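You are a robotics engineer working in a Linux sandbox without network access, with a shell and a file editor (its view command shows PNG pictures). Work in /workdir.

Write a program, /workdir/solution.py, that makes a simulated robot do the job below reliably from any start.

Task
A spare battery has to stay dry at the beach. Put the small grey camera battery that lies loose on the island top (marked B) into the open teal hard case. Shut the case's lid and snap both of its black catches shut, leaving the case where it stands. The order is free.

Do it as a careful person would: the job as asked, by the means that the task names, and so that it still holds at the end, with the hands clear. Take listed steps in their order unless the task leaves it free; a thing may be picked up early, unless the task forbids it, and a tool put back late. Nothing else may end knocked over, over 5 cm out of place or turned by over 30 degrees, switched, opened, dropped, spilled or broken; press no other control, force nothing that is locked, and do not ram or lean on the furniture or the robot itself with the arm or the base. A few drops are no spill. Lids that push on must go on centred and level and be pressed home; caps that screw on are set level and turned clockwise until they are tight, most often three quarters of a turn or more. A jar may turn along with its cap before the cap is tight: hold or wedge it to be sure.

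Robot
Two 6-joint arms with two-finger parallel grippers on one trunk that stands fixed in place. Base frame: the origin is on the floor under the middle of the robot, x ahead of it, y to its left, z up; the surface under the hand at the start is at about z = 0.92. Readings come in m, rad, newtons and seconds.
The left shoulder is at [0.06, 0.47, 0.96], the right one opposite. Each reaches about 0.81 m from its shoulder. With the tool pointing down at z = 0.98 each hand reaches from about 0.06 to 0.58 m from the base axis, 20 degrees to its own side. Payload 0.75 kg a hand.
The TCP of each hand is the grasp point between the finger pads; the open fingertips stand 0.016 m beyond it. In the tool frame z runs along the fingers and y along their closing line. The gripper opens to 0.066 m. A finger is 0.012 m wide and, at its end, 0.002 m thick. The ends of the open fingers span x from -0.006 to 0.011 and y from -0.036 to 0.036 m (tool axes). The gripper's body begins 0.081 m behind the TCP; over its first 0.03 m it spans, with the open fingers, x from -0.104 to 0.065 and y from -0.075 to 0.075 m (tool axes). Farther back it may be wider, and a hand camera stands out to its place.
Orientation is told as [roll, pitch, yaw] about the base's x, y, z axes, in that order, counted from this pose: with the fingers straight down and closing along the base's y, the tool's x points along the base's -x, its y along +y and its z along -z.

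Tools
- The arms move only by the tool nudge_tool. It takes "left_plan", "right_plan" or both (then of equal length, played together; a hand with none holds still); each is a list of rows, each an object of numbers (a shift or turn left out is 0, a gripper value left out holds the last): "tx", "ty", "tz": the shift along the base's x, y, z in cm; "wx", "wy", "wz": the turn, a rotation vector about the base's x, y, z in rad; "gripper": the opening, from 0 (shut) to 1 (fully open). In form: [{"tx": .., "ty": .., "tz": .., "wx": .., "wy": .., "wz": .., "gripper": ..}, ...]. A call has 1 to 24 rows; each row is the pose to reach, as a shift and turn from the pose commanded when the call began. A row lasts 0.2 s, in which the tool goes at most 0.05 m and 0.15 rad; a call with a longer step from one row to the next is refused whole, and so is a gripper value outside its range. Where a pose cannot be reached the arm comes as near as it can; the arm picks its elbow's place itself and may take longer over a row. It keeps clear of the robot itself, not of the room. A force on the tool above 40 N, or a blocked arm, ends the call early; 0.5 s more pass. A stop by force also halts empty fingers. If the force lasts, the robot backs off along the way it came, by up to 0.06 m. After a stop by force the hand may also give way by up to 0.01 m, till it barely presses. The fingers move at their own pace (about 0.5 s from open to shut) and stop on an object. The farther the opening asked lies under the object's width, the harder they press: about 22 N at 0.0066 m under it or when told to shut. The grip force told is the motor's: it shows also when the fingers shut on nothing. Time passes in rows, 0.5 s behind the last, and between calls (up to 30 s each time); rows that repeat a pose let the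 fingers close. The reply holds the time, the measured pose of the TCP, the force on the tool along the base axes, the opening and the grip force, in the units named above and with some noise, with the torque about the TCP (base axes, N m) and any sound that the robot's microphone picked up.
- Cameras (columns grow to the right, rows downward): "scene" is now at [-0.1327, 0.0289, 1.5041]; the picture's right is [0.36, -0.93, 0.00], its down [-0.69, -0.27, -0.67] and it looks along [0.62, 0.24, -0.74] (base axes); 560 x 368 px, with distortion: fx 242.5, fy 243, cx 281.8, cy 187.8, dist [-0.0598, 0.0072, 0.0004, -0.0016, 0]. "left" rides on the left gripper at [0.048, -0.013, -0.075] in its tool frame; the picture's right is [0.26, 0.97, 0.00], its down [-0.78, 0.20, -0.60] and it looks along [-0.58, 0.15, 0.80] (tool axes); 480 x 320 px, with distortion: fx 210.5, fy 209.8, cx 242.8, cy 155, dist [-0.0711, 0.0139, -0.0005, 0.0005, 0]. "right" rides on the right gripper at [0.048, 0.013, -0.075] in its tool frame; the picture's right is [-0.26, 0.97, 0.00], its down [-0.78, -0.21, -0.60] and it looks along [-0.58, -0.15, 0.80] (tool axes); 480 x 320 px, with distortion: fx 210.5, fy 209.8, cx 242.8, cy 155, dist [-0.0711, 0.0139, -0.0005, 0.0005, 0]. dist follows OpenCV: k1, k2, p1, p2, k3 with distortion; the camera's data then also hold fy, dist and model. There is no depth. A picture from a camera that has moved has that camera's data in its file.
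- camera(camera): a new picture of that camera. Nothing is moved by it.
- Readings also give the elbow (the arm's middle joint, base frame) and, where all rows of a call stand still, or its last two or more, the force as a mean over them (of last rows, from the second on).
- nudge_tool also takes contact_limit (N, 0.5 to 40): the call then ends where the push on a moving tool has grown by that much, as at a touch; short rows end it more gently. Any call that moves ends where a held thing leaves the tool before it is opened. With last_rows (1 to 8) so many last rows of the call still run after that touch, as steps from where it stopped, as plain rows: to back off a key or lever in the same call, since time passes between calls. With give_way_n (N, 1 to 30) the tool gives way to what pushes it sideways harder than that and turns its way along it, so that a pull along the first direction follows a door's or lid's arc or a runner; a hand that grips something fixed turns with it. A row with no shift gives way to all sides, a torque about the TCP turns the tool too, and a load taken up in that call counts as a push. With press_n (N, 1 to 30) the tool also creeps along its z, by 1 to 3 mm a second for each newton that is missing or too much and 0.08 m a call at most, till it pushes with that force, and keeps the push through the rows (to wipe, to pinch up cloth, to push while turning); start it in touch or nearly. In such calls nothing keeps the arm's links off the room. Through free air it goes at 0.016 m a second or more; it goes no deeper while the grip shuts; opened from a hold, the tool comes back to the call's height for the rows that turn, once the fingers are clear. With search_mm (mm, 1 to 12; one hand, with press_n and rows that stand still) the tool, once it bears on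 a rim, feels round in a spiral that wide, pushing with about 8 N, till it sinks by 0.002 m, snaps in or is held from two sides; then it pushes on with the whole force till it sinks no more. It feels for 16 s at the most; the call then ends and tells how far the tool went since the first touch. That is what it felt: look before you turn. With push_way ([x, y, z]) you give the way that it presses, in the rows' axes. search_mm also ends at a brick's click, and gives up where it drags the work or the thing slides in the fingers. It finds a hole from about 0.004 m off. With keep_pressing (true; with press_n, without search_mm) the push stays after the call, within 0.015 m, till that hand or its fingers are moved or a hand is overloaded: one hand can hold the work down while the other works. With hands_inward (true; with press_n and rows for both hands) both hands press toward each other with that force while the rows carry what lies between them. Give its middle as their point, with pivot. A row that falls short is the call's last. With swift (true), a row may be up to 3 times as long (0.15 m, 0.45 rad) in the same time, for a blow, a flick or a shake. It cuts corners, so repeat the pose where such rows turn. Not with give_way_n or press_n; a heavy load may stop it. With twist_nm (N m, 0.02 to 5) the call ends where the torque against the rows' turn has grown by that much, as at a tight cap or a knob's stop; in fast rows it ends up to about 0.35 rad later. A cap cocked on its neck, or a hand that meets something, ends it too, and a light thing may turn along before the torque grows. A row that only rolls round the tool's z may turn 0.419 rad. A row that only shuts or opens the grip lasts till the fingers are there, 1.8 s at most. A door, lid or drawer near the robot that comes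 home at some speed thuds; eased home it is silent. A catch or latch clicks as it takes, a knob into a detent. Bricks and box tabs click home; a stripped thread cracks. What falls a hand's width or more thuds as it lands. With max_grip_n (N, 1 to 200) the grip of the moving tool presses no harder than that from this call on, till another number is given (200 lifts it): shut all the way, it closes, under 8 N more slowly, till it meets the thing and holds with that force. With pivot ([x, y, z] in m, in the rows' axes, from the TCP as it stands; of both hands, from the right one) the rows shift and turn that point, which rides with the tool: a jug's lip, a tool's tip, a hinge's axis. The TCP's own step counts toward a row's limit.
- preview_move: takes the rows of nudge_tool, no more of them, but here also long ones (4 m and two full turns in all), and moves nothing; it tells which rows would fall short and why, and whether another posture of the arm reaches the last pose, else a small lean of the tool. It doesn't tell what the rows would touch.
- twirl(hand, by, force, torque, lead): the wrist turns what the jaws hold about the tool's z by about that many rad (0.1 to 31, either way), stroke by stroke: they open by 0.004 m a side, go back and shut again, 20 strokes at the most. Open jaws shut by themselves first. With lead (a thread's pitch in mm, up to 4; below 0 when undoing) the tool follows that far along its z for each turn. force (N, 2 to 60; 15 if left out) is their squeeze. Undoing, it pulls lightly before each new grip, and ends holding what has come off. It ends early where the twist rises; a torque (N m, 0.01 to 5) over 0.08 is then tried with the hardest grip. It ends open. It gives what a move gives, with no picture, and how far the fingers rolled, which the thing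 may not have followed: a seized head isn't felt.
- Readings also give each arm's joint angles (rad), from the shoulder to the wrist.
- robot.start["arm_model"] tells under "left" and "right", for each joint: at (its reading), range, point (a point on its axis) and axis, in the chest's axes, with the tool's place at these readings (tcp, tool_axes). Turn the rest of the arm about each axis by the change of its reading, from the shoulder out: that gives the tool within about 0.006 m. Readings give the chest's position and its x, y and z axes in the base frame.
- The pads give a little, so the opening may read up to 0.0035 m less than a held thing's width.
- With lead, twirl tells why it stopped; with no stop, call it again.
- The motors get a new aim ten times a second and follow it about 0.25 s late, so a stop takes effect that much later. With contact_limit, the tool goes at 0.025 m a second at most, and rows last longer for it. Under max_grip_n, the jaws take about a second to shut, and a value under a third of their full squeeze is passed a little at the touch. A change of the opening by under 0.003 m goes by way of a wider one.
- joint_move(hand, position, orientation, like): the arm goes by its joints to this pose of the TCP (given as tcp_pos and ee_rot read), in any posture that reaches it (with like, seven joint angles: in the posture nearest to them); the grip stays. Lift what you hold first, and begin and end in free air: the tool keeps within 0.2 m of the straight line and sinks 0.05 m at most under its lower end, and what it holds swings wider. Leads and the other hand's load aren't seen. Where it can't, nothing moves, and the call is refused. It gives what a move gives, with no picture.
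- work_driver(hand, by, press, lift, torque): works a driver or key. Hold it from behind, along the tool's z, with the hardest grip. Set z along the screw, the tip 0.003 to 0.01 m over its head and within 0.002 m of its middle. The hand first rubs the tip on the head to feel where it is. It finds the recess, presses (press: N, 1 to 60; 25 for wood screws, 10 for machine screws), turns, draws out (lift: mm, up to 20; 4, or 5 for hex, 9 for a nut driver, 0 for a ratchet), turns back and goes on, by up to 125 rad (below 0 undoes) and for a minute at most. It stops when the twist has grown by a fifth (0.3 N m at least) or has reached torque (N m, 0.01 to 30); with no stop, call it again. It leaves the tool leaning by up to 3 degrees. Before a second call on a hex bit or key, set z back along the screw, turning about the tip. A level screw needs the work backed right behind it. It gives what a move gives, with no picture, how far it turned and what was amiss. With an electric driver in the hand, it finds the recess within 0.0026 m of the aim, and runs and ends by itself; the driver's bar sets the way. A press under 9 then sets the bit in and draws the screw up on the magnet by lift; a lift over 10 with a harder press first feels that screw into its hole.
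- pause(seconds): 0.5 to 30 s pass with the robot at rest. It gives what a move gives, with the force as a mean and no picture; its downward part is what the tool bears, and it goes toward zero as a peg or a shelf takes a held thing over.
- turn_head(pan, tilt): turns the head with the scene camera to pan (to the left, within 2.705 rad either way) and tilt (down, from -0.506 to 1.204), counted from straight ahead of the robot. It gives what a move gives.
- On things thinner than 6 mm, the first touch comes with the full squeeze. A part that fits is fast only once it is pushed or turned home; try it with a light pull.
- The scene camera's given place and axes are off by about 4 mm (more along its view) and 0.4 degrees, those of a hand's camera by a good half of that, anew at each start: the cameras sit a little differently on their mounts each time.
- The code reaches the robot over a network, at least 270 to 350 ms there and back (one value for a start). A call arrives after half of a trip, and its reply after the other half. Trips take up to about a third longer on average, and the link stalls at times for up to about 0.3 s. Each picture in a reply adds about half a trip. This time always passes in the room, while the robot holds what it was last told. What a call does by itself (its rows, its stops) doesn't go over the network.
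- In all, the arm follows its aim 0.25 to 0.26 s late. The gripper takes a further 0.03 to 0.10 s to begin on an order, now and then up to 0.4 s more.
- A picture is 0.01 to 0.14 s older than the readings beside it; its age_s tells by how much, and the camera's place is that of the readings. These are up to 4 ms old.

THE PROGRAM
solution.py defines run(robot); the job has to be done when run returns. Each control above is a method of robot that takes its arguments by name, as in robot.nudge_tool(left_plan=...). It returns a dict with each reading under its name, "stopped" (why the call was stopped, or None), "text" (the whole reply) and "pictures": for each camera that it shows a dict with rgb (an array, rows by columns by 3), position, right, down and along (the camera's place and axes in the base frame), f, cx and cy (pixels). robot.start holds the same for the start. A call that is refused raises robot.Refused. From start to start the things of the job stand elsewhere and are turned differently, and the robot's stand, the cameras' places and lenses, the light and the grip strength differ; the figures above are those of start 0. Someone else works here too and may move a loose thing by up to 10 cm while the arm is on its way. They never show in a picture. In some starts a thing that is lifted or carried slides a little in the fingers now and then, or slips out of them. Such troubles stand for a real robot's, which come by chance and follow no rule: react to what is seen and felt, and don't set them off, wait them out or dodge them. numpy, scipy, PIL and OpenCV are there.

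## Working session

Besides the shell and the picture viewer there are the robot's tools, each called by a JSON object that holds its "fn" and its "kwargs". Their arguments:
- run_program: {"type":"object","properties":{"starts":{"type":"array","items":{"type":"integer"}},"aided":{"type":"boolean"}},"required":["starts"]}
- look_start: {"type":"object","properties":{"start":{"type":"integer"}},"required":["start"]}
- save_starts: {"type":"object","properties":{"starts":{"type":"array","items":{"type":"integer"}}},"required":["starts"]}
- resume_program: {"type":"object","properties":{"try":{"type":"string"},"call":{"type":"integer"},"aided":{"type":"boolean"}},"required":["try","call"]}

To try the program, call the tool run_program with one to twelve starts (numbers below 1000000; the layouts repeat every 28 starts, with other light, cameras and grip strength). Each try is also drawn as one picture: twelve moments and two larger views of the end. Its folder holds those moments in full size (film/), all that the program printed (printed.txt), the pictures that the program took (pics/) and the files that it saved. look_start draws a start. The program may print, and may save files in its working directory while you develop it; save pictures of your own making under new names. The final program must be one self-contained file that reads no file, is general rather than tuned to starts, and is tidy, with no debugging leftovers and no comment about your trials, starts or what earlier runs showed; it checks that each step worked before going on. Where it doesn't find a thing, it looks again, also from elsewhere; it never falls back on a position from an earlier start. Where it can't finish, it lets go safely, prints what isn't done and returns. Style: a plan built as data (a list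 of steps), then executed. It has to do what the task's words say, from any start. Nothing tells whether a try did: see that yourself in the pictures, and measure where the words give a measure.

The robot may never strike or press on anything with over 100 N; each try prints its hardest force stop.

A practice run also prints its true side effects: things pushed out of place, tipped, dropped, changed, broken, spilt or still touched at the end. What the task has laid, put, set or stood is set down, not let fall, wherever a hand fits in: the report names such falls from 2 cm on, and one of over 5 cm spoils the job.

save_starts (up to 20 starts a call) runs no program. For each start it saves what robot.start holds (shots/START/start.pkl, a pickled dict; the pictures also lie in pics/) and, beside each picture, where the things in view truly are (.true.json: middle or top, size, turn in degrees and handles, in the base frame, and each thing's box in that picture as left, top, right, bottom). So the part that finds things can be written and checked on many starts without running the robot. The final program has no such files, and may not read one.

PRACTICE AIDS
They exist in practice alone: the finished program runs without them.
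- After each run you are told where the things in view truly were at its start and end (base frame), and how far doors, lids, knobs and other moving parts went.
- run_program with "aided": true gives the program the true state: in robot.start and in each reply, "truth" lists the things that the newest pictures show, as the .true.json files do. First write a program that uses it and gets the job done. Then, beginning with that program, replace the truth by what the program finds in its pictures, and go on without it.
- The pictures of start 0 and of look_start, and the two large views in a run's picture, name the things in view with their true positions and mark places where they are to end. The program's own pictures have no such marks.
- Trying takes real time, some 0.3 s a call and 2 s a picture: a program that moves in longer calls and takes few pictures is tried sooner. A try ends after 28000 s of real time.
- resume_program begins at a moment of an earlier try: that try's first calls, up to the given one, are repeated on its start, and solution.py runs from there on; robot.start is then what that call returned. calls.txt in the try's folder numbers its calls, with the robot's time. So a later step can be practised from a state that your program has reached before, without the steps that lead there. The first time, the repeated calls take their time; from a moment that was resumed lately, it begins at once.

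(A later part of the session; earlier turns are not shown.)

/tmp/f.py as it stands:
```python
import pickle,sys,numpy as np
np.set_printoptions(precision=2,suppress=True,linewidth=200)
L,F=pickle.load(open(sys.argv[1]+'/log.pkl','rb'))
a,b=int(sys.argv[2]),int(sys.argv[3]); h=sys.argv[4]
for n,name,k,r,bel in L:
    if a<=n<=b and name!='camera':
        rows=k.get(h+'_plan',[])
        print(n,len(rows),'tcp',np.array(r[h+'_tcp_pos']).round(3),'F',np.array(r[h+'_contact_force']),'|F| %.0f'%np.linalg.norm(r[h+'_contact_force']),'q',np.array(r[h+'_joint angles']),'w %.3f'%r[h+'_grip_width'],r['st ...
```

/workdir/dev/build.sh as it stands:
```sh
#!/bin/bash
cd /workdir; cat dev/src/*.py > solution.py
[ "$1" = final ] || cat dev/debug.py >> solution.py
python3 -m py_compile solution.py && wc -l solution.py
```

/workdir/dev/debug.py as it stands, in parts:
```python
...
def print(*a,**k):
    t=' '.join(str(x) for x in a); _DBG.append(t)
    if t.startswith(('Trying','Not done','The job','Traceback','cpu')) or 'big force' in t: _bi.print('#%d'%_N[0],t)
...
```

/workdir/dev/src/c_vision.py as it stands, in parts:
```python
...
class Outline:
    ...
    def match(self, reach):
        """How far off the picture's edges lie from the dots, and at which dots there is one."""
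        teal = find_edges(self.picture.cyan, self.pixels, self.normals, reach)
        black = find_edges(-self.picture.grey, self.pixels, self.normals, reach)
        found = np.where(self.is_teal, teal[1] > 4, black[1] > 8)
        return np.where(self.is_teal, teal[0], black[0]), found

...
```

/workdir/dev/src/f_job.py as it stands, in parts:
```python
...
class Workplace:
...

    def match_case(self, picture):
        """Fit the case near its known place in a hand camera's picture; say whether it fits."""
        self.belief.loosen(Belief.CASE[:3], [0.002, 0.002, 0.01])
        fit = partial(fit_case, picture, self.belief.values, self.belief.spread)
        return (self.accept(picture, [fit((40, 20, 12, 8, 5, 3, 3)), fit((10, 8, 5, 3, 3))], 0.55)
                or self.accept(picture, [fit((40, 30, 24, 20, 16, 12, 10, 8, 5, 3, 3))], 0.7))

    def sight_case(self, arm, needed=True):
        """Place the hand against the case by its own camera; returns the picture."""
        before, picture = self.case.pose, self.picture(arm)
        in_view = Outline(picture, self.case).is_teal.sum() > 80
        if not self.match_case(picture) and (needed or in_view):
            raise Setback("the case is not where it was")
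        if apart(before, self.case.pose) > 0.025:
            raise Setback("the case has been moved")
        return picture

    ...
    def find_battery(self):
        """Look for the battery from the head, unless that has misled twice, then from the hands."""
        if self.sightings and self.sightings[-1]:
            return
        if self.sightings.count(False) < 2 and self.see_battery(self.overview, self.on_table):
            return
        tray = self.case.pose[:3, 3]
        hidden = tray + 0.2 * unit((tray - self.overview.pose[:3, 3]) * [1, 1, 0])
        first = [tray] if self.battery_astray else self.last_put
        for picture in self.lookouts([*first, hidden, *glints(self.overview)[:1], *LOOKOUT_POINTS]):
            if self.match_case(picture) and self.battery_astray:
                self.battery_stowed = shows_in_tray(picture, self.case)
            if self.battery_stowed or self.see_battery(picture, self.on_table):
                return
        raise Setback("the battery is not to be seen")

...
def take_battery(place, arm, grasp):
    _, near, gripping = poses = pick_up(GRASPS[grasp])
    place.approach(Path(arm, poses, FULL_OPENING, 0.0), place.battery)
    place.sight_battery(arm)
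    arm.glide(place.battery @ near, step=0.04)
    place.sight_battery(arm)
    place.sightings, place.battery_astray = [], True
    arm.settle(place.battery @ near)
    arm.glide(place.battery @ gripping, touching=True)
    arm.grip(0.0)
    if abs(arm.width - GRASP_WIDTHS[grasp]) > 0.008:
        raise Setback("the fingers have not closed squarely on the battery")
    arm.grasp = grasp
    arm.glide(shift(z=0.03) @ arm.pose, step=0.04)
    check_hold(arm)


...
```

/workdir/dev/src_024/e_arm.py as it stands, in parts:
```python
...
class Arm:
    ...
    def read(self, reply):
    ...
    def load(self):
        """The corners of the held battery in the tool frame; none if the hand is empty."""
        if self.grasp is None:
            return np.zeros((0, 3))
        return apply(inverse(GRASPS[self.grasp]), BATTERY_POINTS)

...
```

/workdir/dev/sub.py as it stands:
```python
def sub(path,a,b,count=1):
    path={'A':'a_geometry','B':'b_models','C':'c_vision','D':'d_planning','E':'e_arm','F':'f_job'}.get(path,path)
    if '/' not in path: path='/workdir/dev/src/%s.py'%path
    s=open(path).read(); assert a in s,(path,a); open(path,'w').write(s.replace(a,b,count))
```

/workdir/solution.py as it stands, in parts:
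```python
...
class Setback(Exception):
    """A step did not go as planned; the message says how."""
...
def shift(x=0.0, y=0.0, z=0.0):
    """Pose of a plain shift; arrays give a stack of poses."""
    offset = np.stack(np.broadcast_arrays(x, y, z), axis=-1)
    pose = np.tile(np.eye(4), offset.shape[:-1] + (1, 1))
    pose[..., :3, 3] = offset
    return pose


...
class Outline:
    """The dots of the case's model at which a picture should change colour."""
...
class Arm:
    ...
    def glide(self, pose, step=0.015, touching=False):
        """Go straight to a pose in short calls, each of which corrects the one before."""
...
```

```bash
cd /workdir && cat > /tmp/lk.py <<'E'
import pickle,glob,re
R=pickle.load(open('/tmp/dots.pkl','rb')); D={(r[0],r[1]):r for r in R}
for f in sorted(glob.glob('runs/*/dbg.txt')):
    lines=open(f).read().split('\n'); run=f.split('/')[1]; step=''
    for i,l in enumerate(lines):
        if l.startswith('=='): step=l.split()[-1]; grabbed=False
        if 'grip 0.000' in l: grabbed=True
        m=re.match(r' #(\d+) fit q',l)
        if m and step=='move_battery' and not grabbed and (run,int(m[1])) in D:
            r=D[run,int(m[1])]; print(run,m[1],r[2],'dots',r[3],'dist %.2f dq %.0f %.0f'%(r[8],r[6],r[7]),lines[i+1].strip()[:14])
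E
python3 /tmp/lk.py | sort -u | sort -k5 -n | awk '{print}' | head -70; cat dev/sub.py; cat dev/mkfault.py | head -60
```

```text
044_start19605 74 right dots 28 dist 0.35 dq 27 27 label 0.79
022_start20 42 right dots 30 dist 0.46 dq 6 16 in tray False
022_start20 37 left dots 49 dist 0.22 dq 4 15 in tray False
026_start11205 16 right dots 53 dist 0.37 dq 39 56 label 0.81
027_start11205 16 right dots 53 dist 0.37 dq 20 29 label 0.80
015_start5 16 right dots 54 dist 0.37 dq 22 29 label 0.80
044_start19605 54 right dots 68 dist 0.47 dq 66 81 label 0.64
044_start19605 18 right dots 72 dist 0.39 dq 57 105 #18 fit q [0.9
044_start19605 18 right dots 72 dist 0.39 dq 57 105 label 0.55
019_start9 38 right dots 124 dist 0.18 dq 11 37 in tray False
044_start19605 69 left dots 166 dist 0.24 dq 11 24 label 0.47
044_start19605 49 left dots 167 dist 0.22 dq 17 24 label 0.43
044_start19605 11 left dots 172 dist 0.26 dq 5 34 label 0.41
044_start19605 41 left dots 176 dist 0.40 dq 14 20 label 0.45
019_start9 40 right dots 205 dist 0.38 dq 11 22 in tray True
015_start5 11 left dots 216 dist 0.25 dq 4 20 label 0.43
022_start20 35 left dots 217 dist 0.28 dq 2 10 in tray False
044_start19605 25 left dots 221 dist 0.26 dq 6 20 label 0.42
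019_start9 33 left dots 223 dist 0.37 dq 9 17 in tray False
044_start19605 56 right dots 224 dist 0.47 dq 30 9 label 0.77
027_start11205 11 left dots 227 dist 0.26 dq 7 22 label 0.43
026_start11205 11 left dots 229 dist 0.26 dq 6 20 label 0.44
019_start3 35 left dots 246 dist 0.30 dq 13 20 in tray True
022_start20 51 left dots 249 dist 0.37 dq 6 7 in tray False
022_start20 44 right dots 273 dist 0.61 dq 3 6 in tray False
044_start19605 13 left dots 313 dist 0.27 dq 4 28 label 0.43
022_start20 49 left dots 344 dist 0.25 dq 5 12 in tray False
044_start19605 27 left dots 433 dist 0.29 dq 3 14 label 0.46
def sub(path,a,b,count=1):
    path={'A':'a_geometry','B':'b_models','C':'c_vision','D':'d_planning','E':'e_arm','F':'f_job'}.get(path,path)
    if '/' not in path: path='/workdir/dev/src/%s.py'%path
    s=open(path).read(); assert a in s,(path,a); open(path,'w').write(s.replace(a,b,count))
import sys,pickle,subprocess
F=eval(sys.argv[1]); L=[]
for s,f in F.items():
    d=pickle.load(open(f'/workdir/shots/{s%28}/start.pkl','rb')); L.append((list(d['right_tcp_pos'])+list(d['left_tcp_pos']),f))
subprocess.run('/workdir/dev/build.sh')
open('/workdir/solution.py','a').write(open('/workdir/dev/faults.py').read().replace('FAULTLIST',repr(L)))
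print([l[0] for l in L])
```

```bash
cd /workdir && python3 - <<'E'
import sys; sys.path.insert(0,'dev')
from sub import sub
sub('F' if 'def match_case' in open('dev/src/f_job.py').read() else 'E','''    def match_case(self, picture):''','''    def case_in_view(self, picture):
        """Whether enough of the case's outline should be in a picture for a sound fit."""
        return Outline(picture, self.case).is_teal.sum() > 100

    def match_case(self, picture):''')
sub('F','''        in_view = Outline(picture, self.case).is_teal.sum() > 80
''','''        in_view = self.case_in_view(picture)
''')
sub('F','''            if self.match_case(picture) and self.battery_astray:''','''            if self.case_in_view(picture) and self.match_case(picture) and self.battery_astray:''')
sub('F','''    arm.glide(shift(z=0.03) @ arm.pose, step=0.04)
''','''    arm.glide(place.battery @ near, step=0.04)
''')
E
dev/build.sh final && diff dev/final_041.py solution.py; cp solution.py dev/final_048.py; awk 'length>100' solution.py | wc -l; dev/build.sh; cat dev/faults.py | head -50
```

```text
1553 solution.py
1257a1258,1261
>     def case_in_view(self, picture):
>         """Whether enough of the case's outline should be in a picture for a sound fit."""
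>         return Outline(picture, self.case).is_teal.sum() > 100
> 
1268c1272
<         in_view = Outline(picture, self.case).is_teal.sum() > 80
---
>         in_view = self.case_in_view(picture)
1330c1334
<             if self.match_case(picture) and self.battery_astray:
---
>             if self.case_in_view(picture) and self.match_case(picture) and self.battery_astray:
1378c1382
<     arm.glide(shift(z=0.03) @ arm.pose, step=0.04)
---
>     arm.glide(place.battery @ near, step=0.04)
0
1639 solution.py

# ======================= dev only: faults of our own making, to exercise the recovery paths
_FAULTS=FAULTLIST
import json as _js
_F={}
def _which(robot):
    p=np.array(robot.start['right_tcp_pos']+robot.start['left_tcp_pos'])
    return min(_FAULTS,key=lambda f:np.abs(np.array(f[0])-p).sum())[1]
_run2=run
def run(robot):
    _F['k']=_which(robot); _bi.print('fault',_F['k']); _run2(robot)
def _drop(arm):
    arm.send([arm.command],arm.width+.012); arm.send([arm.command],0.); arm.grasp=None
_follow=Arm.follow
def _f_follow(s,postures,pace=.04,opening=None,touching=False):
    k=_F.get('k')
    if s.grasp is not None and pace==.025 and k and k[0] in ('slip','stop'):
        _F['k']=None; part=k[1]
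        mid=postures[0]+part*(postures[1]-postures[0]) if part<=1 else postures[2]
        _follow(s,[postures[0],mid] if part<=1 else postures,pace,opening)
        if k[0]=='slip': _drop(s)
        raise Setback('FAULT %s at %s'%(k,s.pose[:3,3]*100))
    return _follow(s,postures,pace,opening,touching)
Arm.follow=_f_follow
_tb0=take_battery
def take_battery(place,arm,grasp):
    k=_F.get('k')
    if k and k[0]=='moved':
        _F['k']=None; place.belief.values[6:9]+=k[1]
    return _tb0(place,arm,grasp)
_mb0=move_battery
def move_battery(place):
    k=_F.get('k')
    if not (k and k[0]=='tip'): return _mb0(place)
    _F['k']=None; mode=k[1]; _P[0]=place; place.find_battery(); case=place.case; bat=place.battery
    spots=bare_spots(place.overview,bat[:3,3]); d=np.linalg.norm(spots-bat[:3,3]-[-.04,0,0],axis=1)
    spots=spots[(d>.02)&(d<.12)][::3]; best=(np.inf,); rng=np.random.default_rng(k[2])
    for arm in place.arms:
        costs=rate_pick_ups(arm,case,bat[None],np.arange(len(GRASPS)))[0]
        for g in np.argsort(costs):
            if not np.isfinite(costs[g]) or costs[g]>best[0]: break
            if (GRASP_WIDTHS[g]>.04)!=(mode=='edge') or np.abs(GRASPS[g,:2,1]).max()<.99: continue
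            for sg in (1,-1):
                R=pose_of(Rotation.from_rotvec(GRASPS[g,:3,1]*sg*pi/2).as_matrix(),[0,0,.016 if mode=='edge' else .024])
                tools=table_places(spots)@R@GRASPS[g]
                if tools[0,2,2]>.1: continue
                p=choose(arm,np.eye(4),stages(backed_off(tools,.04,.02),shift(z=.03)@tools,tools),rng.uniform(0,30,len(tools)),FULL_OPENING,[(case.boxes(),case.boxes())]*3)
                if p.cost+costs[g]<best[0]: best=(p.cost+costs[g],g,p)
    _,g,p=best; arm=p.arm; p.poses=p.poses[1:]
    take_battery(place,arm,g); place.approach(p,np.eye(4)); arm.glide(p.poses[1],step=.01,touching=True); arm.grasp=None; arm.grip(FULL_OPENING)
```

{"fn": "run_program", "kwargs": {"starts": [19605,16805,22405], "aided": true}}

```text
start 19605: the program ran to its end; ended at 308 s after 167 calls; force stops 0; side effects: none; picture: runs/048_start19605/film.png
truly, at the start (base frame, m): camera battery middle [0.603, -0.029, 0.929], turned 82.0 degrees; hard case middle [0.383, 0.118, 0.945], turned -125.0 degrees; hard case lid middle [0.459, 0.065, 1.037], turned to 100.4 degrees (shut 0.0, open 120.0); left case catch middle [0.342, 0.213, 0.948], turned to 80.0 degrees (shut 0.0, open 80.0); right case catch middle [0.279, 0.123, 0.948], turned to 80.0 degrees (shut 0.0, open 80.0); tripod leg middle [0.64, -0.457, 0.95], turned to -0.0 degrees (shut -60.0, open 60.0); tripod leg middle [0.672, -0.442, 0.996], turned to -0.0 degrees (shut -60.0, open 60.0); tripod leg middle [0.705, -0.426, 1.042], turned to -0.0 degrees (shut -60.0, open 60.0); tripod head middle [0.722, -0.434, 1.132], turned to 12.0 degrees (shut -45.0, open 45.0); flexible tripod middle [0.73, -0.422, 1.096], turned -90.0 degrees; wallet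 middle [0.6, 0.456, 0.929], turned -76.0 degrees
truly, at the end (base frame, m): hard case middle [0.385, 0.114, 0.945], turned -125.0 degrees; hard case lid middle [0.388, 0.112, 0.977], turned to -0.0 degrees (shut 0.0, open 120.0); left case catch middle [0.358, 0.199, 0.969], turned to 0.0 degrees (shut 0.0, open 80.0); right case catch middle [0.296, 0.109, 0.969], turned to 0.0 degrees (shut 0.0, open 80.0); wallet middle [0.6, 0.456, 0.929], turned -76.0 degrees; tripod leg middle [0.64, -0.457, 0.95], turned to -0.0 degrees (shut -60.0, open 60.0); tripod leg middle [0.672, -0.442, 0.996], turned to -0.0 degrees (shut -60.0, open 60.0)
truly, parts that move: hard case lid turns from 0 (shut) to 120 (open) degrees: 100.4 at the start, -0 to 100.4 on the way, -0 at the end; left case catch turns from 0 (shut) to 80 (open) degrees: 80 at the start, 0 to 80 on the way, 0 at the end; right case catch turns from 0 (shut) to 80 (open) degrees: 80 at the start, 0 to 80 on the way, 0 at the end; tripod leg turns from -60 (shut) to 60 (open) degrees: -0 at the start, -0 to -0 on the way, -0 at the end; tripod leg turns from -60 (shut) to 60 (open) degrees: -0 at the start, -0 to -0 on the way, -0 at the end; tripod leg turns from -60 (shut) to 60 (open) degrees: -0 at the start, -0 to -0 on the way, -0 at the end; tripod head turns from -45 (shut) to 45 (open) degrees: 12 at the start, 12 to 12 on the way, 12 at the end; island top drawer slides from 0 (shut) to 380 (open) mm: 0 at the start, 0 to 0 on the way, 0 at the end
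#18 Trying to put the battery into the case: the battery has been moved.
#30    #30 big force right [-26.3, -19.2, -5.7]
#34    #34 big force right [-27.1, -19.0, -4.6]
#37    #37 big force right [31.3, 22.5, 1.6]
#167 The job is done.
#167 cpu 33

start 16805: the program ran to its end; ended at 321 s after 173 calls; force stops 0; side effects: none; picture: runs/048_start16805/film.png
truly, at the start (base frame, m): camera battery middle [0.603, -0.029, 0.929], turned 82.0 degrees; hard case middle [0.383, 0.118, 0.945], turned -125.0 degrees; hard case lid middle [0.459, 0.065, 1.037], turned to 100.4 degrees (shut 0.0, open 120.0); left case catch middle [0.342, 0.213, 0.948], turned to 80.0 degrees (shut 0.0, open 80.0); right case catch middle [0.279, 0.123, 0.948], turned to 80.0 degrees (shut 0.0, open 80.0); tripod leg middle [0.64, -0.457, 0.95], turned to -0.0 degrees (shut -60.0, open 60.0); tripod leg middle [0.672, -0.442, 0.996], turned to -0.0 degrees (shut -60.0, open 60.0); tripod leg middle [0.705, -0.426, 1.042], turned to -0.0 degrees (shut -60.0, open 60.0); tripod head middle [0.722, -0.434, 1.132], turned to 12.0 degrees (shut -45.0, open 45.0); flexible tripod middle [0.73, -0.422, 1.096], turned -90.0 degrees; wallet middle [0.6, 0.456, 0.929], turned -76.0 degrees
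truly, at the end (base frame, m): hard case middle [0.381, 0.116, 0.945], turned -125.0 degrees; hard case lid middle [0.384, 0.114, 0.977], turned to -0.0 degrees (shut 0.0, open 120.0); left case catch middle [0.355, 0.201, 0.969], turned to 0.0 degrees (shut 0.0, open 80.0); right case catch middle [0.292, 0.111, 0.969], turned to 0.0 degrees (shut 0.0, open 80.0); wallet middle [0.6, 0.456, 0.929], turned -76.0 degrees; tripod leg middle [0.64, -0.457, 0.95], turned to -0.0 degrees (shut -60.0, open 60.0); tripod leg middle [0.672, -0.442, 0.996], turned to -0.0 degrees (shut -60.0, open 60.0)
truly, parts that move: hard case lid turns from 0 (shut) to 120 (open) degrees: 100.4 at the start, -0 to 101.5 on the way, -0 at the end; left case catch turns from 0 (shut) to 80 (open) degrees: 80 at the start, 0 to 80 on the way, 0 at the end; right case catch turns from 0 (shut) to 80 (open) degrees: 80 at the start, 0 to 80 on the way, 0 at the end; tripod leg turns from -60 (shut) to 60 (open) degrees: -0 at the start, -0 to -0 on the way, -0 at the end; tripod leg turns from -60 (shut) to 60 (open) degrees: -0 at the start, -0 to -0 on the way, -0 at the end; tripod leg turns from -60 (shut) to 60 (open) degrees: -0 at the start, -0 to -0 on the way, -0 at the end; tripod head turns from -45 (shut) to 45 (open) degrees: 12 at the start, 12 to 12 on the way, 12 at the end; island top drawer slides from 0 (shut) to 380 (open) mm: 0 at the start, 0 to 0 on the way, 0 at the end
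#18 Trying to put the battery into the case: the battery has been moved.
#30    #30 big force right [-26.6, -19.1, -5.4]
#37    #37 big force right [28.4, 21.0, -0.7]
#38    #38 big force right [27.1, 19.5, 1.1]
#173 The job is done.
#173 cpu 34

start 22405: the program ran to its end; ended at 304 s after 166 calls; force stops 0; side effects: none; picture: runs/048_start22405/film.png
truly, at the start (base frame, m): camera battery middle [0.603, -0.029, 0.929], turned 82.0 degrees; hard case middle [0.383, 0.118, 0.945], turned -125.0 degrees; hard case lid middle [0.459, 0.065, 1.037], turned to 100.4 degrees (shut 0.0, open 120.0); left case catch middle [0.342, 0.213, 0.948], turned to 80.0 degrees (shut 0.0, open 80.0); right case catch middle [0.279, 0.123, 0.948], turned to 80.0 degrees (shut 0.0, open 80.0); tripod leg middle [0.64, -0.457, 0.95], turned to -0.0 degrees (shut -60.0, open 60.0); tripod leg middle [0.672, -0.442, 0.996], turned to -0.0 degrees (shut -60.0, open 60.0); tripod leg middle [0.705, -0.426, 1.042], turned to -0.0 degrees (shut -60.0, open 60.0); tripod head middle [0.722, -0.434, 1.132], turned to 12.0 degrees (shut -45.0, open 45.0); flexible tripod middle [0.73, -0.422, 1.096], turned -90.0 degrees
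truly, at the end (base frame, m): hard case middle [0.384, 0.111, 0.945], turned -125.0 degrees; hard case lid middle [0.387, 0.109, 0.977], turned to -0.0 degrees (shut 0.0, open 120.0); left case catch middle [0.358, 0.196, 0.969], turned to 0.0 degrees (shut 0.0, open 80.0); right case catch middle [0.295, 0.106, 0.969], turned to 0.0 degrees (shut 0.0, open 80.0); wallet middle [0.6, 0.456, 0.929], turned -76.0 degrees; tripod leg middle [0.64, -0.457, 0.95], turned to -0.0 degrees (shut -60.0, open 60.0); tripod leg middle [0.672, -0.442, 0.996], turned to -0.0 degrees (shut -60.0, open 60.0)
truly, parts that move: hard case lid turns from 0 (shut) to 120 (open) degrees: 100.4 at the start, -0 to 100.5 on the way, -0 at the end; left case catch turns from 0 (shut) to 80 (open) degrees: 80 at the start, 0 to 80 on the way, 0 at the end; right case catch turns from 0 (shut) to 80 (open) degrees: 80 at the start, 0 to 80 on the way, 0 at the end; tripod leg turns from -60 (shut) to 60 (open) degrees: -0 at the start, -0 to -0 on the way, -0 at the end; tripod leg turns from -60 (shut) to 60 (open) degrees: -0 at the start, -0 to -0 on the way, -0 at the end; tripod leg turns from -60 (shut) to 60 (open) degrees: -0 at the start, -0 to -0 on the way, -0 at the end; tripod head turns from -45 (shut) to 45 (open) degrees: 12 at the start, 12 to 12 on the way, 12 at the end; island top drawer slides from 0 (shut) to 380 (open) mm: 0 at the start, 0 to 0 on the way, 0 at the end
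#20 Trying to put the battery into the case: the battery has been moved.
#37    #37 big force right [29.2, 22.0, 0.5]
#166 The job is done.
#166 cpu 36
```

```bash
cd /workdir; for s in 19605 16805 22405; do echo "=== $s"; grep -v "label\|go_to" runs/048_start$s/dbg.txt | sed -n 2,32p | cut -c1-170; done
```

```text
=== 19605
 #8 fit q [0.97, 0.97, 0.97, 0.97] hand shift case 0.390 0.128 145.8 ang [101.7  80.2  80.8] err [ 2.4 13.2] 0.8 true 100.4 80.0 80.0
== #8 move_battery
 #8 battery False stance [0] 0.000 0.000 hand shift err [-603.   29.    0.] -82 tilt 0
  path left cost 0.2 heading -30 lean 20 open 0.066
 #11 fit q [0.91, 0.27] hand shift [  1.5 -11.8  -6.3] case 0.385 0.127 146.1 ang [101.1  80.2  80.7] err [-1.7 11.8] 1.1 true 100.4 80.0 80.0 dq[10.  9.  1. 21. 26. 18.]
 #11 battery False stance [0] 0.000 0.000 hand shift [0. 0. 0.] err [-603.   29.    0.] -82 tilt 0
  path right cost 0.2 heading 30 lean 20 open 0.066
 #16 battery True stance [0] 0.629 -0.028 hand shift [-628.9   28.1    0. ] err [25.9  0.9  0. ] -4 tilt 0
  path right cost 0.0 heading -20 lean 50 open 0.066
 #18 battery True stance [0] 0.599 -0.026 hand shift [30.1 -1.5  1.3] err [-4.   2.6  0. ] -3 tilt 0
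Trying to put the battery into the case: the battery has been moved.
== #18 recover
   #19 grip 0.066 -> 0.0659 0N
   #20 glide {'step': 0.08} err [ 4.7  2.1 -5.9]
 #23 fit q [0.97, 0.97, 0.97, 0.97] hand shift case 0.386 0.128 145.9 ang [101.4  80.3  81.4] err [-0.8 12.5] 0.9 true 100.4 80.0 80.0
== #23 move_battery
  path right cost 0.0 heading -20 lean 40 open 0.066
 #26 battery True stance [0] 0.602 -0.024 hand shift [-3.7 -1.1 -0.6] err [-1.3  4.5  0. ] -3 tilt 0
   #28 glide {'step': 0.04} err [-2.3 -0.6 -3.2]
 #29 battery True stance [0] 0.599 -0.020 hand shift [ 2.  -4.  -0.7] err [-3.7  8.7  0. ] -3 tilt 0
   #30 big force right [-26.3, -19.2, -5.7]
   #32 settle err [-0.1 -0.1 -5.9]
   #34 big force right [-27.1, -19.0, -4.6]
   #35 glide {'touching': True} err [-0.7 -0.9  0.3]
   #36 grip 0.000 -> 0.0359 33N
   #37 big force right [31.3, 22.5, 1.6]
   #38 glide {'step': 0.04} err [0.3 2.2 3.4]
  path right cost 1.5 heading 115 lean 40 open 0.052
   #40 settle err [ 0.   0.1 -0.1]
   #41 glide {'step': 0.02} err [0.4 0.  0.2]
   #42 glide {'step': 0.02, 'touching': True} err [-0.8  0.4 -0.9]
=== 16805
 #8 fit q [0.96, 0.96, 0.96, 0.96] hand shift case 0.394 0.119 145.0 ang [100.7  80.4  80.9] err [7.  3.4] -0.0 true 100.4 80.0 80.0
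== #8 move_battery
 #8 battery False stance [0] 0.000 0.000 hand shift err [-603.   29.    0.] -82 tilt 0
  path left cost 0.2 heading -30 lean 20 open 0.066
 #11 fit q [0.92, 0.92] hand shift [-3.  -7.7 -1.7] case 0.391 0.118 145.3 ang [100.5  80.4  80.8] err [4.3 2.9] 0.3 true 100.4 80.0 80.0 dq[ 5.  5. -2. 17. -0. 29.]
 #11 battery False stance [0] 0.000 0.000 hand shift [0. 0. 0.] err [-603.   29.    0.] -82 tilt 0
  path right cost 0.2 heading 30 lean 20 open 0.066
 #16 battery True stance [0] 0.628 -0.028 hand shift [-628.    27.6    0. ] err [25.   1.4  0. ] -3 tilt 0
  path right cost 0.0 heading -20 lean 50 open 0.066
 #18 battery True stance [0] 0.596 -0.023 hand shift [30.9 -2.3  0.5] err [-7.1  6.1  0. ] -2 tilt 0
Trying to put the battery into the case: the battery has been moved.
== #18 recover
   #19 grip 0.066 -> 0.0662 0N
   #20 glide {'step': 0.08} err [ 3.2  3.1 -4.4]
 #23 fit q [0.96, 0.96, 0.96, 0.96] hand shift case 0.392 0.119 145.0 ang [100.7  80.8  81.6] err [4.8 3.4] 0.0 true 100.4 80.0 80.0
== #23 move_battery
  path right cost 0.0 heading -20 lean 40 open 0.066
 #26 battery True stance [0] 0.596 -0.020 hand shift [-1.2 -2.5 -0.5] err [-6.8  8.8  0. ] -3 tilt 0
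   #28 glide {'step': 0.04} err [-1.2  0.9  1.4]
 #29 battery True stance [0] 0.594 -0.018 hand shift [ 1.6 -2.8 -0.2] err [-8.5 11.3  0. ] -3 tilt 0
   #30 big force right [-26.6, -19.1, -5.4]
   #32 settle err [1.  0.3 0.1]
   #35 glide {'touching': True} err [-0.6 -1.2 -1.6]
   #36 grip 0.000 -> 0.0368 28N
   #37 big force right [28.4, 21.0, -0.7]
   #38 big force right [27.1, 19.5, 1.1]
   #38 glide {'step': 0.04} err [ 0.5 -0.3 -0.1]
  path right cost 1.5 heading 115 lean 40 open 0.052
   #42 settle err [ 0.4 -0.4 -3.6]
   #43 glide {'step': 0.02} err [-1.6 -0.   4.7]
   #44 glide {'step': 0.02, 'touching': True} err [-0.   0.4 -0.8]
=== 22405
 #8 fit q [0.95, 0.95, 0.95, 0.95] hand shift case 0.391 0.122 145.6 ang [101.2  80.5  81. ] err [4.2 6.7] 0.6 true 100.4 80.0 80.0
== #8 move_battery
 #8 battery False stance [0] 0.000 0.000 hand shift err [-603.   29.    0.] -82 tilt 0
  path left cost 0.2 heading -30 lean 20 open 0.066
 #11 fit q [0.9, 0.44] hand shift [ 0.5 -8.8 -1.7] case 0.389 0.121 145.8 ang [100.9  80.4  80.9] err [1.7 6. ] 0.8 true 100.4 80.0 80.0 dq[ 6.  3. -2. 20. 16. 22.]
 #11 battery False stance [0] 0.000 0.000 hand shift [0. 0. 0.] err [-603.   29.    0.] -82 tilt 0
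  path left cost 0.3 heading -15 lean 20 open 0.066
 #13 fit q [0.86, 0.86] hand shift [ 0.6  1.5 -0.4] case 0.390 0.122 145.8 ang [100.9  80.5  80.9] err [2.5 6.6] 0.8 true 100.4 80.0 80.0 dq[ 5.  4. -3. 19. 17. 26.]
 #13 battery False stance [0] 0.000 0.000 hand shift [0. 0. 0.] err [-603.   29.    0.] -82 tilt 0
  path right cost 0.2 heading 30 lean 20 open 0.066
 #18 battery True stance [0] 0.628 -0.029 hand shift [-628.1   29.     0. ] err [25.1  0.   0. ] -3 tilt 0
  path right cost 0.0 heading -20 lean 50 open 0.066
 #20 battery True stance [0] 0.596 -0.023 hand shift [30.8 -3.6  0.7] err [-6.6  6.   0. ] -2 tilt 0
Trying to put the battery into the case: the battery has been moved.
== #20 recover
   #21 grip 0.066 -> 0.0662 0N
   #22 glide {'step': 0.08} err [ 3.   0.8 -7.9]
 #25 fit q [0.96, 0.96, 0.96, 0.96] hand shift case 0.389 0.122 145.6 ang [101.2  80.7  81.7] err [2.1 7.3] 0.6 true 100.4 80.0 80.0
== #25 move_battery
  path right cost 0.0 heading -20 lean 40 open 0.066
 #28 battery True stance [0] 0.597 -0.020 hand shift [-1.6 -2.7 -0.5] err [-6.   8.9  0. ] -3 tilt 0
   #30 glide {'step': 0.04} err [-0.9  0.7 -0.4]
 #31 battery True stance [0] 0.595 -0.018 hand shift [ 2.3 -2.5 -0.1] err [-8.5 11.1  0. ] -3 tilt 0
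   #32 settle err [ 1.2 -0.3 -1.2]
   #35 glide {'touching': True} err [0.6 0.2 0.3]
   #36 grip 0.000 -> 0.0359 33N
   #37 big force right [29.2, 22.0, 0.5]
   #38 glide {'step': 0.04} err [1.1 0.6 0.3]
  path right cost 1.5 heading 115 lean 40 open 0.052
   #40 settle err [ 0.5  1.1 -0.4]
   #41 glide {'step': 0.02} err [-0.3  0.4 -0.1]
```

```bash
cd /workdir && python3 /tmp/f.py runs/048_start19605 33 39 right; python3 - <<'E'
import sys; sys.path.insert(0,'dev')
from sub import sub
sub('F','raise Setback("the battery has been moved")','raise Setback("the battery lies too far from where it was expected")')
sub('F','raise Setback("the case has been moved")','raise Setback("the case stands too far from where it was expected")')
E
dev/build.sh final; cp solution.py dev/final_048.py; awk 'length>100' solution.py | wc -l
for d in runs/019_* runs/021_*; do echo $d $(grep -m1 "^fault" $d/printed.txt) $(tail -2 $d/printed.txt | head -1 | cut -c1-50); done
python3 dev/mkfault.py "{3:('slip',2),9:('slip',2),20:('slip',.3),7:('moved',[.06,-.07,.6])}"
```

```text
33 3 tcp [ 0.59 -0.03  0.97] F [-24.9 -17.3  -3.6] |F| 31 q [ 0.61  0.87  0.    0.64  0.3   0.98 -0.5 ] w 0.066 None
34 4 tcp [ 0.6  -0.03  0.95] F [-27.1 -19.   -4.6] |F| 33 q [ 0.62  0.93  0.    0.61  0.3   0.97 -0.51] w 0.066 None
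35 2 tcp [ 0.6  -0.03  0.94] F [-24.7 -17.4  -1. ] |F| 30 q [ 0.62  0.95  0.    0.61  0.3   0.95 -0.5 ] w 0.066 None
36 1 tcp [ 0.6  -0.02  0.94] F [1.4 0.9 5. ] |F| 5 q [ 0.62  0.95  0.    0.6   0.3   0.95 -0.5 ] w 0.036 None
37 2 tcp [ 0.59 -0.03  0.94] F [31.3 22.5  1.6] |F| 39 q [ 0.62  0.93  0.    0.63  0.3   0.98 -0.49] w 0.036 None
38 2 tcp [ 0.59 -0.04  0.98] F [26.9 18.5  0.5] |F| 33 q [ 0.61  0.85  0.    0.67  0.3   0.98 -0.5 ] w 0.036 None
39 20 tcp [ 0.31 -0.05  0.98] F [2.6 1.  6.3] |F| 7 q [ 0.78  0.29  0.    1.61  0.74  1.09 -1.55] w 0.036 None
1553 solution.py
0
runs/019_start1 fault ('slip', 0.5) #142 The job is done.
runs/019_start10 fault ('slip', 0.75) #344 Not done: put the battery into the case; shut
runs/019_start18 fault ('stop', 0.6) #152 The job is done.
runs/019_start27 fault ('moved', [0.03, -0.07, 0.3]) #155 The job is done.
runs/019_start3 fault ('slip', 0.85) #126 The job is done.
runs/019_start9 fault ('slip', 2) #125 The job is done.
runs/021_start1 {'name': 'camera battery', 'centre': [0.472, -0.14
runs/021_start10 {'name': 'camera battery', 'centre': [0.546, -0.25
runs/021_start20
runs/021_start24
runs/021_start27
runs/021_start9
1639 solution.py
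[[0.3007, -0.4697, 1.1582, 0.3, 0.4703, 1.1578], [0.236, -0.6755, 1.2106, 0.3007, 0.4701, 1.1584], [0.3007, -0.4705, 1.1584, 0.3007, 0.2911, 1.2188], [0.3008, -0.4701, 1.1585, 0.2579, 0.3299, 1.219]]
```

{"fn": "run_program", "kwargs": {"starts": [3,9,20,7], "aided": true}}

```text
start 3: the program ran to its end; ended at 72 s after 30 calls; force stops 0; side effects: battery was dropped, not set down; camera battery was let fall 8 cm into its place; picture: runs/049_start3/film.png
truly, at the start (base frame, m): camera battery middle [0.433, -0.231, 0.929], turned -12.0 degrees; hard case middle [0.398, -0.041, 0.945], turned 106.0 degrees; hard case lid middle [0.309, -0.066, 1.037], turned to 100.4 degrees (shut 0.0, open 120.0); left case catch middle [0.497, -0.069, 0.948], turned to 80.0 degrees (shut 0.0, open 80.0); right case catch middle [0.467, 0.036, 0.948], turned to 80.0 degrees (shut 0.0, open 80.0); wallet middle [0.554, 0.19, 0.929], turned -76.0 degrees
truly, at the end (base frame, m): camera battery middle [0.403, -0.076, 0.934], turned -19.0 degrees; hard case middle [0.398, -0.041, 0.945], turned 106.0 degrees; hard case lid middle [0.309, -0.066, 1.037], turned to 100.4 degrees (shut 0.0, open 120.0); left case catch middle [0.497, -0.069, 0.948], turned to 80.0 degrees (shut 0.0, open 80.0); right case catch middle [0.467, 0.036, 0.948], turned to 80.0 degrees (shut 0.0, open 80.0); wallet middle [0.554, 0.19, 0.929], turned -76.0 degrees; island top drawer middle [0.526, -0.103, 0.719], slid to 0.0 (shut 0.0, open 0.38)
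truly, parts that move: hard case lid turns from 0 (shut) to 120 (open) degrees: 100.4 at the start, 100.4 to 100.4 on the way, 100.4 at the end; left case catch turns from 0 (shut) to 80 (open) degrees: 80 at the start, 80 to 80 on the way, 80 at the end; right case catch turns from 0 (shut) to 80 (open) degrees: 80 at the start, 80 to 80 on the way, 80 at the end; island top drawer slides from 0 (shut) to 380 (open) mm: 0 at the start, 0 to 0 on the way, 0 at the end; tripod leg turns from -60 (shut) to 60 (open) degrees: 0 at the start, 0 to 0 on the way, 0 at the end; tripod leg turns from -60 (shut) to 60 (open) degrees: -0 at the start, -0 to -0 on the way, -0 at the end
fault ('slip', 2)
#23 Trying to put the battery into the case: FAULT ('slip', 2) at [ 40.4  -7.  102.6].
#27 seen False [0] true z 0.934
stowed {'name': 'camera battery', 'centre': [0.403, -0.076, 0.934], 'size': [0.052, 0.036, 0.018], 'yaw': -19.0, 'tilt': 0, 'foot_top_z': [0.925, 0.943]}
#30 cpu 21

start 9: the program ran to its end; ended at 66 s after 33 calls; force stops 0; side effects: battery was dropped, not set down; camera battery was let fall 7 cm into its place; picture: runs/049_start9/film.png
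truly, at the start (base frame, m): camera battery middle [0.621, -0.312, 0.929], turned 14.0 degrees; hard case middle [0.457, 0.016, 0.945], turned 4.0 degrees; hard case lid middle [0.451, 0.108, 1.037], turned to 100.4 degrees (shut 0.0, open 120.0); left case catch middle [0.409, -0.076, 0.948], turned to 80.0 degrees (shut 0.0, open 80.0); right case catch middle [0.519, -0.068, 0.948], turned to 80.0 degrees (shut 0.0, open 80.0)
truly, at the end (base frame, m): camera battery middle [0.436, 0.024, 0.934], turned 125.0 degrees; hard case middle [0.457, 0.016, 0.945], turned 4.0 degrees; hard case lid middle [0.451, 0.108, 1.037], turned to 100.4 degrees (shut 0.0, open 120.0); left case catch middle [0.409, -0.076, 0.948], turned to 80.0 degrees (shut 0.0, open 80.0); right case catch middle [0.519, -0.068, 0.948], turned to 80.0 degrees (shut 0.0, open 80.0); wallet middle [0.7, 0.273, 0.929], turned -76.0 degrees
truly, parts that move: hard case lid turns from 0 (shut) to 120 (open) degrees: 100.4 at the start, 100.4 to 100.4 on the way, 100.4 at the end; left case catch turns from 0 (shut) to 80 (open) degrees: 80 at the start, 80 to 80 on the way, 80 at the end; right case catch turns from 0 (shut) to 80 (open) degrees: 80 at the start, 80 to 80 on the way, 80 at the end; tripod leg turns from -60 (shut) to 60 (open) degrees: 0 at the start, 0 to 0 on the way, 0 at the end; tripod leg turns from -60 (shut) to 60 (open) degrees: -0 at the start, -0 to -0 on the way, -0 at the end; tripod leg turns from -60 (shut) to 60 (open) degrees: -0 at the start, -0 to -0 on the way, -0 at the end; tripod leg turns from -60 (shut) to 60 (open) degrees: -0 at the start, -0 to -0 on the way, -0 at the end; tripod leg turns from -60 (shut) to 60 (open) degrees: -0 at the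 start, -0 to -0 on the way, -0 at the end
fault ('slip', 2)
#25 Trying to put the battery into the case: FAULT ('slip', 2) at [ 43.5   1.6 103.1].
#30 seen False [0] true z 0.934
stowed {'name': 'camera battery', 'centre': [0.436, 0.024, 0.934], 'size': [0.052, 0.036, 0.018], 'yaw': 125.0, 'tilt': 0, 'foot_top_z': [0.925, 0.943]}
#33 cpu 12

start 20: the program ran to its end; ended at 173 s after 90 calls; force stops 0; side effects: none; picture: runs/049_start20/film.png
truly, at the start (base frame, m): camera battery middle [0.49, -0.143, 0.929], turned -149.0 degrees; hard case middle [0.525, 0.198, 0.945], turned 145.0 degrees; hard case lid middle [0.471, 0.122, 1.037], turned to 100.4 degrees (shut 0.0, open 120.0); left case catch middle [0.62, 0.238, 0.948], turned to 80.0 degrees (shut 0.0, open 80.0); right case catch middle [0.531, 0.302, 0.948], turned to 80.0 degrees (shut 0.0, open 80.0)
truly, at the end (base frame, m): camera battery middle [0.498, 0.209, 0.934], turned -110.0 degrees; hard case middle [0.525, 0.198, 0.945], turned 145.0 degrees; hard case lid middle [0.471, 0.122, 1.037], turned to 100.4 degrees (shut 0.0, open 120.0); left case catch middle [0.62, 0.238, 0.948], turned to 80.0 degrees (shut 0.0, open 80.0); right case catch middle [0.531, 0.302, 0.948], turned to 80.0 degrees (shut 0.0, open 80.0); wallet middle [0.616, 0.44, 0.929], turned -76.0 degrees
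truly, parts that move: hard case lid turns from 0 (shut) to 120 (open) degrees: 100.4 at the start, 100.4 to 100.4 on the way, 100.4 at the end; left case catch turns from 0 (shut) to 80 (open) degrees: 80 at the start, 80 to 80 on the way, 80 at the end; right case catch turns from 0 (shut) to 80 (open) degrees: 80 at the start, 80 to 80 on the way, 80 at the end; tripod leg turns from -60 (shut) to 60 (open) degrees: -0 at the start, -0 to -0 on the way, -0 at the end; tripod leg turns from -60 (shut) to 60 (open) degrees: -0 at the start, -0 to -0 on the way, -0 at the end; tripod leg turns from -60 (shut) to 60 (open) degrees: 0 at the start, 0 to 0 on the way, 0 at the end; tripod leg turns from -60 (shut) to 60 (open) degrees: -0 at the start, -0 to -0 on the way, -0 at the end; tripod leg turns from -60 (shut) to 60 (open) degrees: -0 at the start, -0 to -0 on the way, -0 at the end
fault ('slip', 0.3)
#26 Trying to put the battery into the case: FAULT ('slip', 0.3) at [ 46.5 -11.9  98.7].
#31 seen True [0] true z 0.929
#34 seen True [0] true z 0.929
#37 seen True [0] true z 0.929
stowed {'name': 'camera battery', 'centre': [0.498, 0.209, 0.934], 'size': [0.052, 0.036, 0.018], 'yaw': -110.0, 'tilt': 0, 'foot_top_z': [0.925, 0.943]}
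#90 cpu 35

start 7: the program ran to its end; ended at 112 s after 65 calls; force stops 0; side effects: none; picture: runs/049_start7/film.png
truly, at the start (base frame, m): camera battery middle [0.57, 0.033, 0.929], turned -34.0 degrees; hard case middle [0.502, 0.197, 0.945], turned -155.0 degrees; hard case lid middle [0.542, 0.113, 1.037], turned to 100.4 degrees (shut 0.0, open 120.0); left case catch middle [0.514, 0.299, 0.948], turned to 80.0 degrees (shut 0.0, open 80.0); right case catch middle [0.415, 0.252, 0.948], turned to 80.0 degrees (shut 0.0, open 80.0)
truly, at the end (base frame, m): camera battery middle [0.508, 0.185, 0.934], turned -64.0 degrees; hard case middle [0.502, 0.197, 0.945], turned -155.0 degrees; hard case lid middle [0.542, 0.113, 1.037], turned to 100.4 degrees (shut 0.0, open 120.0); left case catch middle [0.514, 0.299, 0.948], turned to 80.0 degrees (shut 0.0, open 80.0); right case catch middle [0.415, 0.252, 0.948], turned to 80.0 degrees (shut 0.0, open 80.0)
truly, parts that move: hard case lid turns from 0 (shut) to 120 (open) degrees: 100.4 at the start, 100.4 to 100.4 on the way, 100.4 at the end; left case catch turns from 0 (shut) to 80 (open) degrees: 80 at the start, 80 to 80 on the way, 80 at the end; right case catch turns from 0 (shut) to 80 (open) degrees: 80 at the start, 80 to 80 on the way, 80 at the end; island top drawer slides from 0 (shut) to 380 (open) mm: 0 at the start, 0 to 0 on the way, 0 at the end; tripod leg turns from -60 (shut) to 60 (open) degrees: 0 at the start, 0 to 0 on the way, 0 at the end; tripod leg turns from -60 (shut) to 60 (open) degrees: 0 at the start, 0 to 0 on the way, 0 at the end; tripod leg turns from -60 (shut) to 60 (open) degrees: -0 at the start, -0 to -0 on the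 way, -0 at the end
fault ('moved', [0.06, -0.07, 0.6])
#8 Trying to put the battery into the case: the right arm does not reach that far.
stowed {'name': 'camera battery', 'centre': [0.508, 0.185, 0.934], 'size': [0.052, 0.036, 0.018], 'yaw': -64.0, 'tilt': 0, 'foot_top_z': [0.925, 0.943]}
#65 cpu 16
```

```bash
cd /workdir && dev/build.sh final && cmp solution.py dev/final_048.py && grep -c "truth\|pickle\|open(" solution.py; diff dev/final_041.py solution.py; ls -d runs/*start252* 2>/dev/null
```

```text
1553 solution.py
0
1257a1258,1261
>     def case_in_view(self, picture):
>         """Whether enough of the case's outline should be in a picture for a sound fit."""
>         return Outline(picture, self.case).is_teal.sum() > 100
> 
1268c1272
<         in_view = Outline(picture, self.case).is_teal.sum() > 80
---
>         in_view = self.case_in_view(picture)
1272c1276
<             raise Setback("the case has been moved")
---
>             raise Setback("the case stands too far from where it was expected")
1330c1334
<             if self.match_case(picture) and self.battery_astray:
---
>             if self.case_in_view(picture) and self.match_case(picture) and self.battery_astray:
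1345c1349
<             raise Setback("the battery has been moved")
---
>             raise Setback("the battery lies too far from where it was expected")
1378c1382
<     arm.glide(shift(z=0.03) @ arm.pose, step=0.04)
---
>     arm.glide(place.battery @ near, step=0.04)
```

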